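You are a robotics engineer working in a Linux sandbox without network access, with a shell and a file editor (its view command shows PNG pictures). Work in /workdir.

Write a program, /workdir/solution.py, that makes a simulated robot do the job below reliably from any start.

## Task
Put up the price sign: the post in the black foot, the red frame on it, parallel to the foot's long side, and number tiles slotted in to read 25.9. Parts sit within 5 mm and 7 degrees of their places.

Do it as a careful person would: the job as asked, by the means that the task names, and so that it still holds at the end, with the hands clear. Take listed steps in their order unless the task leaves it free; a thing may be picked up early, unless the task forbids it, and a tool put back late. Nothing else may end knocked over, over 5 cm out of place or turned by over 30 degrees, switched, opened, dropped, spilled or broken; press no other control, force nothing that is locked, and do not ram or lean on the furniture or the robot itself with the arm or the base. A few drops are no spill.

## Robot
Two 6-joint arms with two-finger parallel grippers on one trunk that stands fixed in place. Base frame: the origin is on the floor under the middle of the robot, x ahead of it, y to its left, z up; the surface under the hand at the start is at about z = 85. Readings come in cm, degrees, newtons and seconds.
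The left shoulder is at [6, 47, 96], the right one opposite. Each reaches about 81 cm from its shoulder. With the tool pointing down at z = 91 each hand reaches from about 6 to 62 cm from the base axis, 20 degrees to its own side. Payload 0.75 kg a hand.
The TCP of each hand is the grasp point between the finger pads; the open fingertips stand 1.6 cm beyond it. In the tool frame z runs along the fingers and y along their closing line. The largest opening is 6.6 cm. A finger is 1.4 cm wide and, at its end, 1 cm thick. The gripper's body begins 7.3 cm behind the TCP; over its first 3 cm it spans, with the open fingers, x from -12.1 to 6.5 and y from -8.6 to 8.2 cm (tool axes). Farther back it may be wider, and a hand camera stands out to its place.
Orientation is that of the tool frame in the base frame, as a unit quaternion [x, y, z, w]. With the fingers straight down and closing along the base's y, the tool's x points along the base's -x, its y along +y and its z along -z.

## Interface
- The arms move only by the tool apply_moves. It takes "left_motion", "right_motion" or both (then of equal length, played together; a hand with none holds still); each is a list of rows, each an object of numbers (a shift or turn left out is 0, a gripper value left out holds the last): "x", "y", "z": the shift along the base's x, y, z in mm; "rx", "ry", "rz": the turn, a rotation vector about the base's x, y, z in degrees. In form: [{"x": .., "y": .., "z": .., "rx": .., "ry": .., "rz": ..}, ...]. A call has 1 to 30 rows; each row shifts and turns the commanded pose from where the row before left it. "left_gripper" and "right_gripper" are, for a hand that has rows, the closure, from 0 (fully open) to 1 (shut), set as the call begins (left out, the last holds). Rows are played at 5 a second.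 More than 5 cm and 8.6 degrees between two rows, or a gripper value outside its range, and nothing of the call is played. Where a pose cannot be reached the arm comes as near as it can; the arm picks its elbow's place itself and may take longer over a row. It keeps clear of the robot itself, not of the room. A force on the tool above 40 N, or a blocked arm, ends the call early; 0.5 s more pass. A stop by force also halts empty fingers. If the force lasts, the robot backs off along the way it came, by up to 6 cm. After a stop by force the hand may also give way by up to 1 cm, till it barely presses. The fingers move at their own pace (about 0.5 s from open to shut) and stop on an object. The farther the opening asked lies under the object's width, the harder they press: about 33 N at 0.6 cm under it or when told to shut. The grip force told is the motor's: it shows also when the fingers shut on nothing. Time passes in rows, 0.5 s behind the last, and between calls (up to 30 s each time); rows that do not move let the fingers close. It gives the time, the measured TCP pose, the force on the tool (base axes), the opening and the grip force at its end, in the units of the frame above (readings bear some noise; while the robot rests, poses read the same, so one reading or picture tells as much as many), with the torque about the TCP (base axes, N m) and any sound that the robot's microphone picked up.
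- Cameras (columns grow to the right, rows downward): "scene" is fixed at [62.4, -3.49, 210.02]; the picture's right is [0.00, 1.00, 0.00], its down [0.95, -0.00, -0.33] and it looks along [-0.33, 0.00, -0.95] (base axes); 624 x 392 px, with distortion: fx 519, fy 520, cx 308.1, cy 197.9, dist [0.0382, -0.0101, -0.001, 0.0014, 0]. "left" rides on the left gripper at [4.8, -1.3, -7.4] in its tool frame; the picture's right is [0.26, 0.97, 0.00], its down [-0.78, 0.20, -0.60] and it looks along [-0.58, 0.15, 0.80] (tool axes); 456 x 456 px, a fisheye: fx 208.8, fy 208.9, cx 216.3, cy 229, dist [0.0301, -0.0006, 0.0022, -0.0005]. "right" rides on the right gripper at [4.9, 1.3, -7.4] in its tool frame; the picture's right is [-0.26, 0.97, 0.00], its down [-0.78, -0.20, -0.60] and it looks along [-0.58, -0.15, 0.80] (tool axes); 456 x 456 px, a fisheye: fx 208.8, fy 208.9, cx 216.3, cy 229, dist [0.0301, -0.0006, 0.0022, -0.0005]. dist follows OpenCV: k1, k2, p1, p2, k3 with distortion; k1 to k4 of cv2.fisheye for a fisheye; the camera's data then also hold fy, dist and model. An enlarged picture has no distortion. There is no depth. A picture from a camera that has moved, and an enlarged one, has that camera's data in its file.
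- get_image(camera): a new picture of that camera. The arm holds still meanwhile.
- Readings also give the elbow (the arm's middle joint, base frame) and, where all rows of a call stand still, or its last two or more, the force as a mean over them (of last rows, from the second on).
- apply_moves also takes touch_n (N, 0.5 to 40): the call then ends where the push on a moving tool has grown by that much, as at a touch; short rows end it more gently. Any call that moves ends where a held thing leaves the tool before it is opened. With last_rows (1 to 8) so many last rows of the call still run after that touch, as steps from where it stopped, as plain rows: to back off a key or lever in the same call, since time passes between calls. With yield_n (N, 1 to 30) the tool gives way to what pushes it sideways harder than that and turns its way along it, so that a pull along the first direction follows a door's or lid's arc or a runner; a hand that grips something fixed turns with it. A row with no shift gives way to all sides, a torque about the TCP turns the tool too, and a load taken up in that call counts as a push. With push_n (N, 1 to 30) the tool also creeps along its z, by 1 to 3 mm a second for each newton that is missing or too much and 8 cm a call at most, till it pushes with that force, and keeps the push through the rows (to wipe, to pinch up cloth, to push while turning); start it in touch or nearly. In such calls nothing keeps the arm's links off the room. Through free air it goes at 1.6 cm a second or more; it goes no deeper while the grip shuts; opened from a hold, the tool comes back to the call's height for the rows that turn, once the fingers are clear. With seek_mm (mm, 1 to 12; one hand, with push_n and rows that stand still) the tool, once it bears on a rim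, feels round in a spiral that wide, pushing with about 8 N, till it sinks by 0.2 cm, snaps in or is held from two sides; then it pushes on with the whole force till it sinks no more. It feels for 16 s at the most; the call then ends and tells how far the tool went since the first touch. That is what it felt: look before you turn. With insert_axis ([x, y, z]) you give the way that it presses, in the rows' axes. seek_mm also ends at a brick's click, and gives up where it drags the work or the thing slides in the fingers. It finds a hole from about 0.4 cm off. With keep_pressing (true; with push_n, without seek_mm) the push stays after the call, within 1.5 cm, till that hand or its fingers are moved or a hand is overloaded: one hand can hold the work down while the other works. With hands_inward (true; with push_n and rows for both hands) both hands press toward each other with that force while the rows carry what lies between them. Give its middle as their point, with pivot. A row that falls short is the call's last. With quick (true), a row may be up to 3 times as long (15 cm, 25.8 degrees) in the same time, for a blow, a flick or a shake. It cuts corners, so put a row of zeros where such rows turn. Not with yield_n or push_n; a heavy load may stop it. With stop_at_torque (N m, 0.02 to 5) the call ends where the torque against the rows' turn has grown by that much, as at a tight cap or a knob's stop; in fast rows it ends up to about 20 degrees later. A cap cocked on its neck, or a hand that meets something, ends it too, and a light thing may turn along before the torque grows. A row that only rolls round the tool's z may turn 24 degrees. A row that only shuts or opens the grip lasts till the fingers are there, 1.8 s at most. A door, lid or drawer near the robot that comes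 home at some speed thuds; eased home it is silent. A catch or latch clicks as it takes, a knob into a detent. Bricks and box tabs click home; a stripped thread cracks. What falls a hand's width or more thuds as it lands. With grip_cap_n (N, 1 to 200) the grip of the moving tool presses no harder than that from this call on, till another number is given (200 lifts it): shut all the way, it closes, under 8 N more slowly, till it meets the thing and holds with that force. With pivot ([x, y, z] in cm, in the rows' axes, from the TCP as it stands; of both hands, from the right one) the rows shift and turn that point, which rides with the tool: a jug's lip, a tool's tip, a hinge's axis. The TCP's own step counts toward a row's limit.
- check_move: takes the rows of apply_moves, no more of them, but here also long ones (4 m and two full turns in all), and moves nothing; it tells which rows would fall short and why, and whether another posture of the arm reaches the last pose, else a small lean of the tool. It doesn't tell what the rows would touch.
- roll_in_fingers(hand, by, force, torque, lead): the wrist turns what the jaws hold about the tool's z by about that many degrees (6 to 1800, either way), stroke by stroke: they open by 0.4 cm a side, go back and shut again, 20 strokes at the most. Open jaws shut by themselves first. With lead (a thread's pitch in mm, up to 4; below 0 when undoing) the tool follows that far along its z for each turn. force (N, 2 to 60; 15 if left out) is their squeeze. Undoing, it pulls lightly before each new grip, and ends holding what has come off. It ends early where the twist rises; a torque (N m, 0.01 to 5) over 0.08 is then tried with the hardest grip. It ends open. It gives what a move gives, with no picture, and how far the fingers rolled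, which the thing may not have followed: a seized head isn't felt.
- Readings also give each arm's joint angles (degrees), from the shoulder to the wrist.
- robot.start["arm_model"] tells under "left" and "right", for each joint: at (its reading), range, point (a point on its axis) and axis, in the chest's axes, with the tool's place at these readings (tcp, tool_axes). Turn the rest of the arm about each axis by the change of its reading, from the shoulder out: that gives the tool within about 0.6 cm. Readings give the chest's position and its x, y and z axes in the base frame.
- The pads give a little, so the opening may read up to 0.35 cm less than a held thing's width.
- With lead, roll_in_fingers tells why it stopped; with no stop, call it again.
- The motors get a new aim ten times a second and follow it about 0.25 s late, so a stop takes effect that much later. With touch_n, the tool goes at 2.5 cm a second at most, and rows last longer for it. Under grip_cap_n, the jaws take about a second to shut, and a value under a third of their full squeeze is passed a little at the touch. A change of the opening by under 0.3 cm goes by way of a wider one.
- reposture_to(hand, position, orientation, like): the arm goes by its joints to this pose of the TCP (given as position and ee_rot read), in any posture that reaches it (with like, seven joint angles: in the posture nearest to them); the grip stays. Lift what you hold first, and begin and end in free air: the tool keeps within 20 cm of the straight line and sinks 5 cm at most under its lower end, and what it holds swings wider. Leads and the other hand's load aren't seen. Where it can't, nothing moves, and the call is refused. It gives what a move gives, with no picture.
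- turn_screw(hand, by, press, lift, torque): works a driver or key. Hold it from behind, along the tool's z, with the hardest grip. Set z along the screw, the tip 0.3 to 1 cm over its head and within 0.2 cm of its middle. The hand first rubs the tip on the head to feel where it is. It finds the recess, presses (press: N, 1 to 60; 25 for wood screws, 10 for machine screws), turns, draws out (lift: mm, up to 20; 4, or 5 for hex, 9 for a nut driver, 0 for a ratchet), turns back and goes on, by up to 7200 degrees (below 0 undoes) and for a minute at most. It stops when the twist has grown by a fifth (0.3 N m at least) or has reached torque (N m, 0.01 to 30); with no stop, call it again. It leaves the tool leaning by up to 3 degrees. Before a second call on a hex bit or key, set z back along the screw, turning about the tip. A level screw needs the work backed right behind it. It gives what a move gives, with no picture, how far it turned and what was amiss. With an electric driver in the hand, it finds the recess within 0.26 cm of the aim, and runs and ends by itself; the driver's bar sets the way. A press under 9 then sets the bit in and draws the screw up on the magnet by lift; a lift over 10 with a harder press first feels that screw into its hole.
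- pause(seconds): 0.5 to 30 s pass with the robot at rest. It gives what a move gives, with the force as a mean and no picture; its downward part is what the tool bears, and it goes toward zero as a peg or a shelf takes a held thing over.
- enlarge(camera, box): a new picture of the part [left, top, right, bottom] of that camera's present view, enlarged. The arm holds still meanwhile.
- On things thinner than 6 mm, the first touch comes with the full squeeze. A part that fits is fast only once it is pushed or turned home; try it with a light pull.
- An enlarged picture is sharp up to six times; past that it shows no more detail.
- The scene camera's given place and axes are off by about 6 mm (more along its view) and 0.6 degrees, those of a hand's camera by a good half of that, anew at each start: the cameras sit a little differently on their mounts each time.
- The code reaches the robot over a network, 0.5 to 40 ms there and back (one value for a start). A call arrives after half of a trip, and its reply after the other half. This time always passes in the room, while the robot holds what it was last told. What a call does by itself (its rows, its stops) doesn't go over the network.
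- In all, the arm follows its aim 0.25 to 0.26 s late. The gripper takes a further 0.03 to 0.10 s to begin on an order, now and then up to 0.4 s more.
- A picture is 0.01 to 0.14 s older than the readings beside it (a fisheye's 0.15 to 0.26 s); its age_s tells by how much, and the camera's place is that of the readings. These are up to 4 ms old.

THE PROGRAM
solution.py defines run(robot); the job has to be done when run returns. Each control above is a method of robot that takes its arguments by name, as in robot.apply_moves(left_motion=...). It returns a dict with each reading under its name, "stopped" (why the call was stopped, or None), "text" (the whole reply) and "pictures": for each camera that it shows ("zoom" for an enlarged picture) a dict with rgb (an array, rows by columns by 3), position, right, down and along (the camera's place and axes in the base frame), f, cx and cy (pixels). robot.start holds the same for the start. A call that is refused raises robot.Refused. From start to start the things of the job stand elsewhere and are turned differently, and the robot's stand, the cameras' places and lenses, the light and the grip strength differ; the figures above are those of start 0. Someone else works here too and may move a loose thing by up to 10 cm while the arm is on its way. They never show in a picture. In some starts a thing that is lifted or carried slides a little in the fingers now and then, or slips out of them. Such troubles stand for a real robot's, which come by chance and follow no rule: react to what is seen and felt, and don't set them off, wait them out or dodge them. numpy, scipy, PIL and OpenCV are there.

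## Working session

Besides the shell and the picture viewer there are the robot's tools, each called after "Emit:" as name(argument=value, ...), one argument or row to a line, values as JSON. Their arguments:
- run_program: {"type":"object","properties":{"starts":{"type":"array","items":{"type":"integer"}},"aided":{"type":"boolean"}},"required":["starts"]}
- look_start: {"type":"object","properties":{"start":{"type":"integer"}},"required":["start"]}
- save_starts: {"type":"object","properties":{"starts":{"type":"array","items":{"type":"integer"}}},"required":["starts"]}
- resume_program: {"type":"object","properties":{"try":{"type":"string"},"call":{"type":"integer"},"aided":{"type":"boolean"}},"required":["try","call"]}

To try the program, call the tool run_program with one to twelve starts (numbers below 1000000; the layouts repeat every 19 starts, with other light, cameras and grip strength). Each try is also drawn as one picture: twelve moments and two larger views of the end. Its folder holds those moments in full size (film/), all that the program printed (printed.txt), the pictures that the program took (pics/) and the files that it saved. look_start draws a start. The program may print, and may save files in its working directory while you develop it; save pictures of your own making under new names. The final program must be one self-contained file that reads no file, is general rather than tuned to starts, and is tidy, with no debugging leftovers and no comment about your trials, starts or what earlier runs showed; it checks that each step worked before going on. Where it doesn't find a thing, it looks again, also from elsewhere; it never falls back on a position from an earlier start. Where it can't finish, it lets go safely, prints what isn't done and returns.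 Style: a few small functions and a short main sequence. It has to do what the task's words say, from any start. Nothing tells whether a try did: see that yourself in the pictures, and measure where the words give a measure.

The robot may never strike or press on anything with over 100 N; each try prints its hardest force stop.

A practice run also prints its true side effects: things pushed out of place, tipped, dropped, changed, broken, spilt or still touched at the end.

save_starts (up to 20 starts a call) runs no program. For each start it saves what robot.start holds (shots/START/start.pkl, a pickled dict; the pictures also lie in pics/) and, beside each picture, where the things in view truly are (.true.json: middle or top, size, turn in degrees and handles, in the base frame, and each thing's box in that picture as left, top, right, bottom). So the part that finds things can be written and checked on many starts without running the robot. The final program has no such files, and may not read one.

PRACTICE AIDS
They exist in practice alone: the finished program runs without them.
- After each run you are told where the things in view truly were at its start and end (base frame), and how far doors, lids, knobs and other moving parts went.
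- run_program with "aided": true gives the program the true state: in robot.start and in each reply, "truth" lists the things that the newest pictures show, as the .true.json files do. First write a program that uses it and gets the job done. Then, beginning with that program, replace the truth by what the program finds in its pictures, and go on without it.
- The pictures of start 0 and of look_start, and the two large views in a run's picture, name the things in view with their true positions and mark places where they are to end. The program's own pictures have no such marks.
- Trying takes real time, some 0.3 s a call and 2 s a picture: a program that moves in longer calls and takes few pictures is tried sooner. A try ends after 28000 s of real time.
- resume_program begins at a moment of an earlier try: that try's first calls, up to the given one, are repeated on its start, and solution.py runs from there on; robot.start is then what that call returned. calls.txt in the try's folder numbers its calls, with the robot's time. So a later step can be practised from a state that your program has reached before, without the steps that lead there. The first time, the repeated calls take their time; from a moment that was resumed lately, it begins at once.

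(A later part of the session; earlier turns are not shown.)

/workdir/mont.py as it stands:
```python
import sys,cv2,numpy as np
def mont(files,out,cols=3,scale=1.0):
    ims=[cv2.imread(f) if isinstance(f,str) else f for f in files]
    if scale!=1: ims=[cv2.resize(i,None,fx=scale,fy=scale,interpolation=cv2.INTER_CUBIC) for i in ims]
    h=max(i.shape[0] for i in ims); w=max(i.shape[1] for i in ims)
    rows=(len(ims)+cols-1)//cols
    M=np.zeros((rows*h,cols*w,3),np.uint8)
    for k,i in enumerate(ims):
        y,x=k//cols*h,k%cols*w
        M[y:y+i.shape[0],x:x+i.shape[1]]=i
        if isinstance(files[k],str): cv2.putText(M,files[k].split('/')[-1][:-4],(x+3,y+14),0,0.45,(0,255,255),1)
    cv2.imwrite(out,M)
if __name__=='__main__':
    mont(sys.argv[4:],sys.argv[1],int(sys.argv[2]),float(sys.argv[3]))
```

View /workdir/runs/054_start412/film.png

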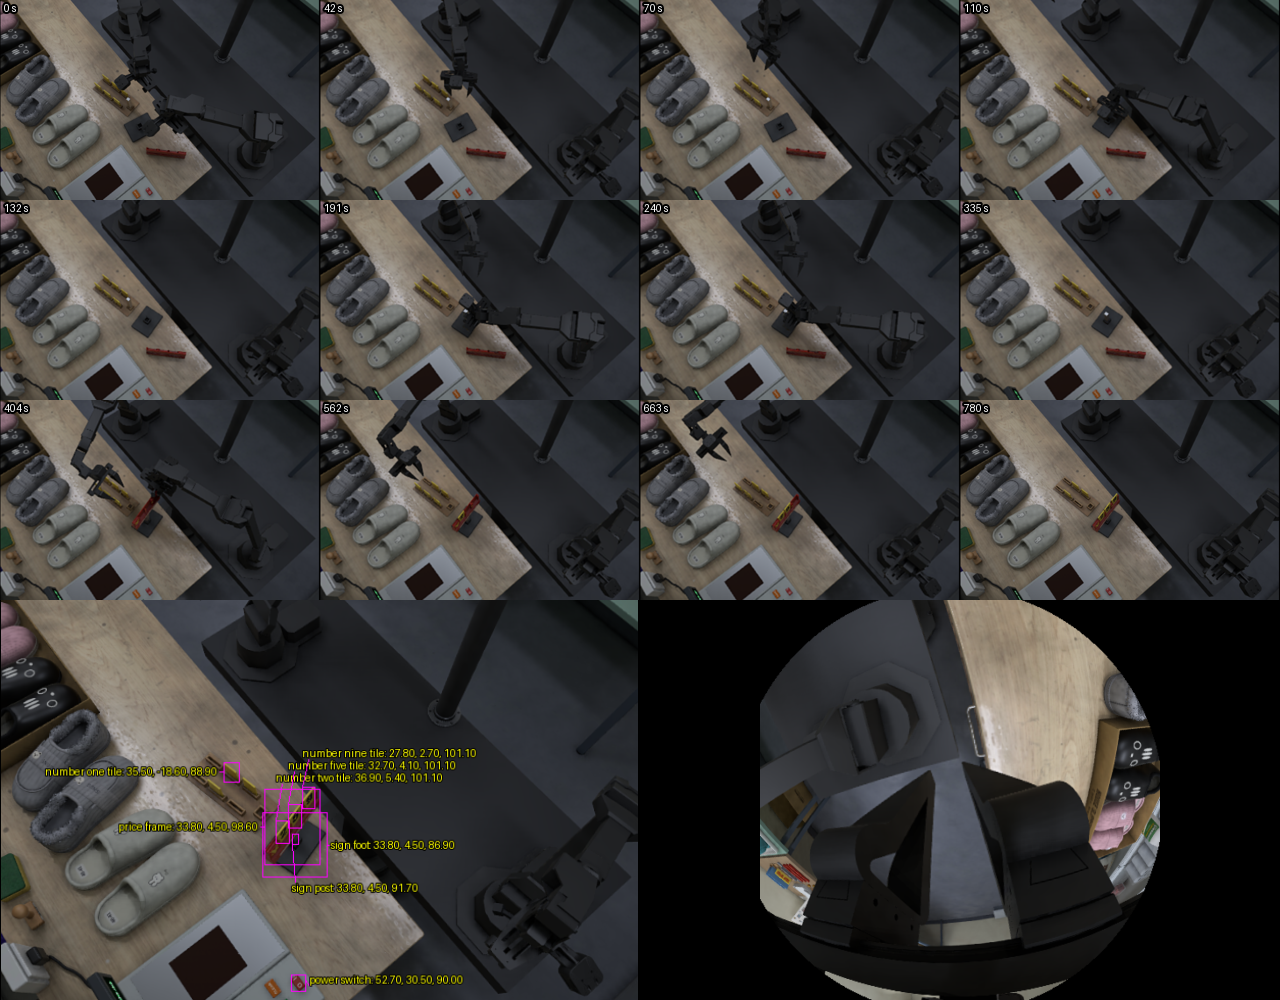

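View /workdir/runs/054_start413/film.png

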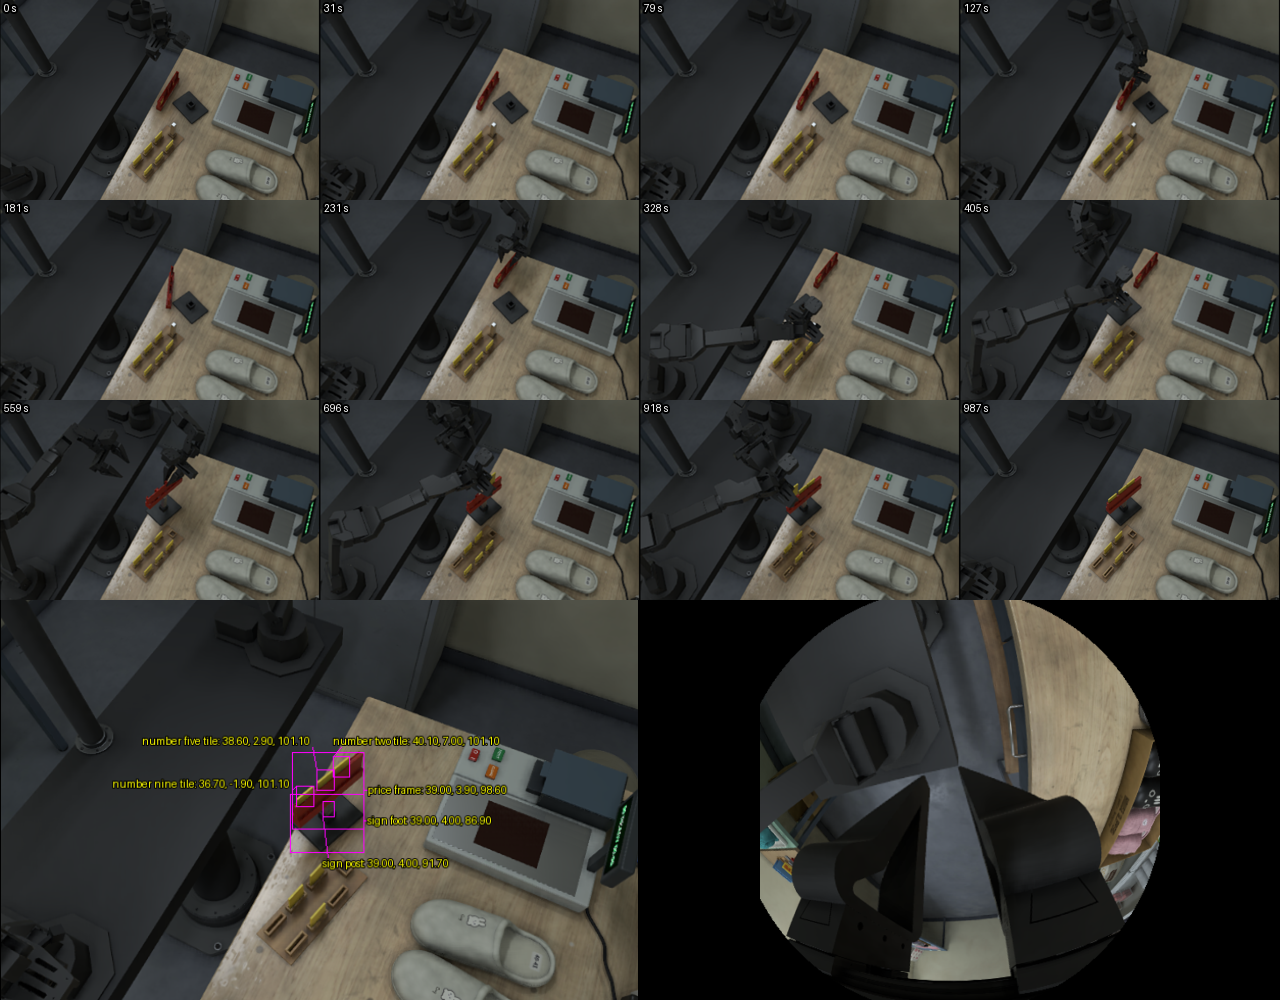

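```bash
cd /workdir && cmp solution.py old/solution_053.py && echo same; for s in 409; do cat runs/053_start$s/printed.txt; done; for s in 412 413; do ls runs/054_start$s/pics/*scene.png; done; python mont.py tmp/slip2.jpg 5 0.5 $(ls runs/054_start412/pics/*scene.png | tail -n +2) $(ls runs/054_start413/pics/*scene.png | tail -n +2); python mont.py tmp/ends2.jpg 5 0.6 $(for s in 410 411 412 413 414 415 416 417 418; do ls runs/054_start$s/pics/*zoom.png | tail -1; done)
```

```text
same
runs/054_start412/pics/000_scene.png
runs/054_start412/pics/004_scene.png
runs/054_start412/pics/071_scene.png
runs/054_start412/pics/192_scene.png
runs/054_start412/pics/204_scene.png
runs/054_start413/pics/000_scene.png
runs/054_start413/pics/004_scene.png
runs/054_start413/pics/074_scene.png
runs/054_start413/pics/077_scene.png
runs/054_start413/pics/109_scene.png
runs/054_start413/pics/135_scene.png
```

View /workdir/tmp/slip2.jpg

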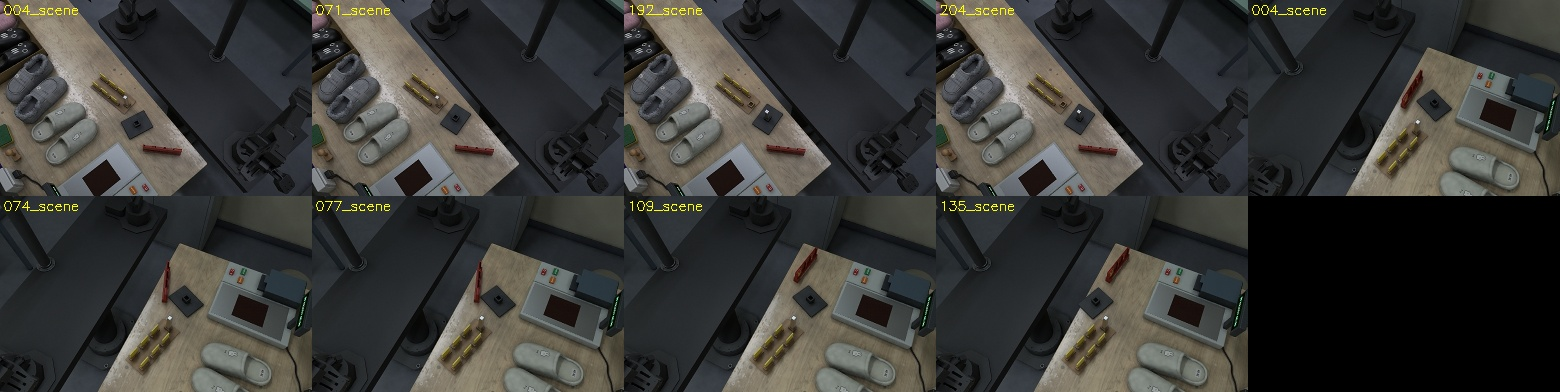

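View /workdir/tmp/ends2.jpg

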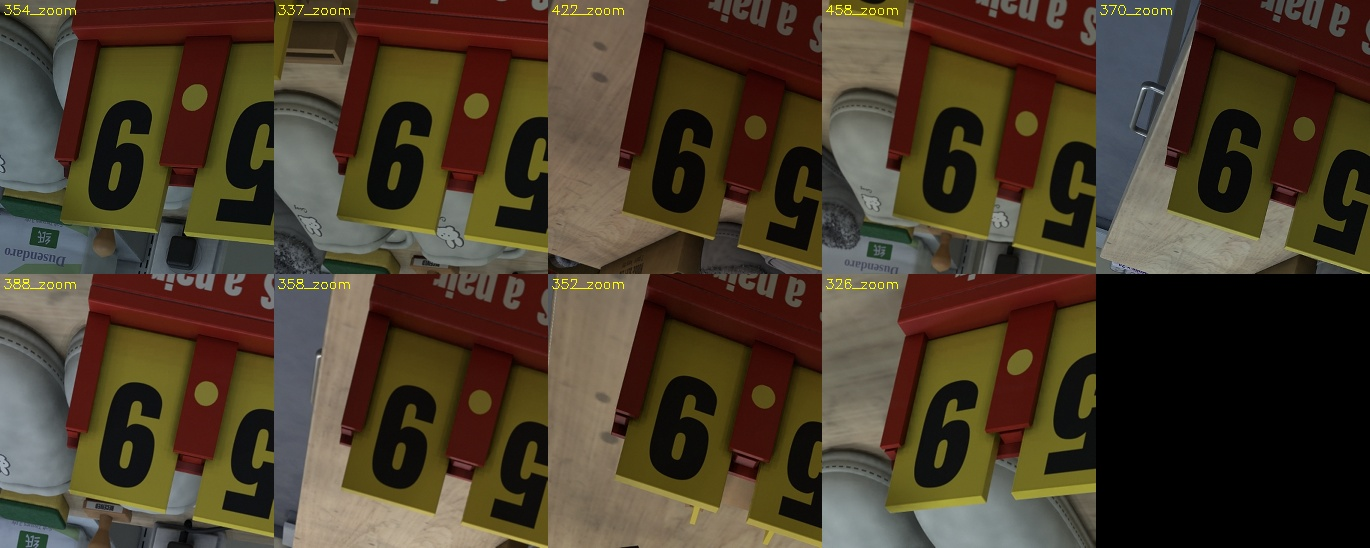

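```bash
cd /workdir && P=runs/054_start412/pics && L=$(ls $P/*.png | awk -F/ '{n=substr($NF,1,3)+0; if (n>=155 && n<=192) print}') && echo $L && python mont.py tmp/slip3.jpg 4 0.5 $L; sed -n 1,25p solution.py; grep -n -i -E "open\(|pickle|truth|imwrite|np\.save|np\.load|debug|trial|start [0-9]" solution.py; python -m py_compile solution.py && echo compiles
```

```text
runs/054_start412/pics/166_right.png runs/054_start412/pics/167_zoom.png runs/054_start412/pics/174_left.png runs/054_start412/pics/175_zoom.png runs/054_start412/pics/178_left.png runs/054_start412/pics/179_zoom.png runs/054_start412/pics/192_scene.png
"""Put up the price sign: the post in the foot, the frame on the post, then the tiles that read 25.9.

The parts are found by fitting their shapes to the edges in the pictures. One hand carries a part while the other
hand's camera watches it over its seat; every step is checked by a look and taken again if it did not work.
"""
import contextlib
import itertools

import cv2
import numpy as np
from scipy.linalg import block_diag
from scipy.spatial import ConvexHull
from scipy.spatial.transform import Rotation


# ---------------------------------------------------------------- poses (4 x 4 matrices, cm and degrees)

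def shift(x=0.0, y=0.0, z=0.0):
    pose = np.eye(4)
    pose[:3, 3] = x, y, z
    return pose


def turn(x=0.0, y=0.0, z=0.0):
    """The pose of a rotation vector."""
362:def best_guess(evidence, slopes, trials=3000):
368:        guesses = np.vstack([centre, centre + spread * random.normal(size=(trials, len(centre)))])
compiles
```

View /workdir/tmp/slip3.jpg

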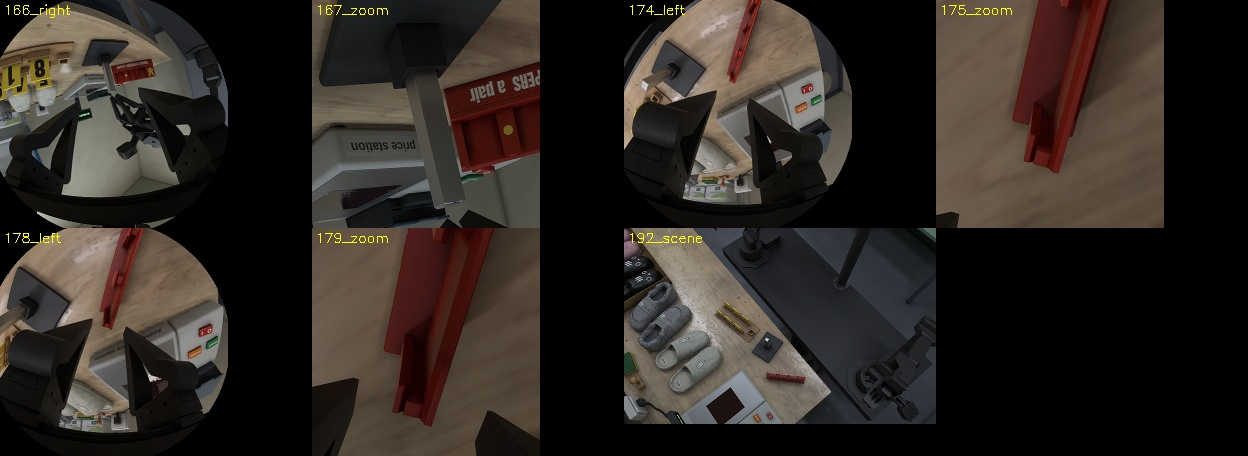

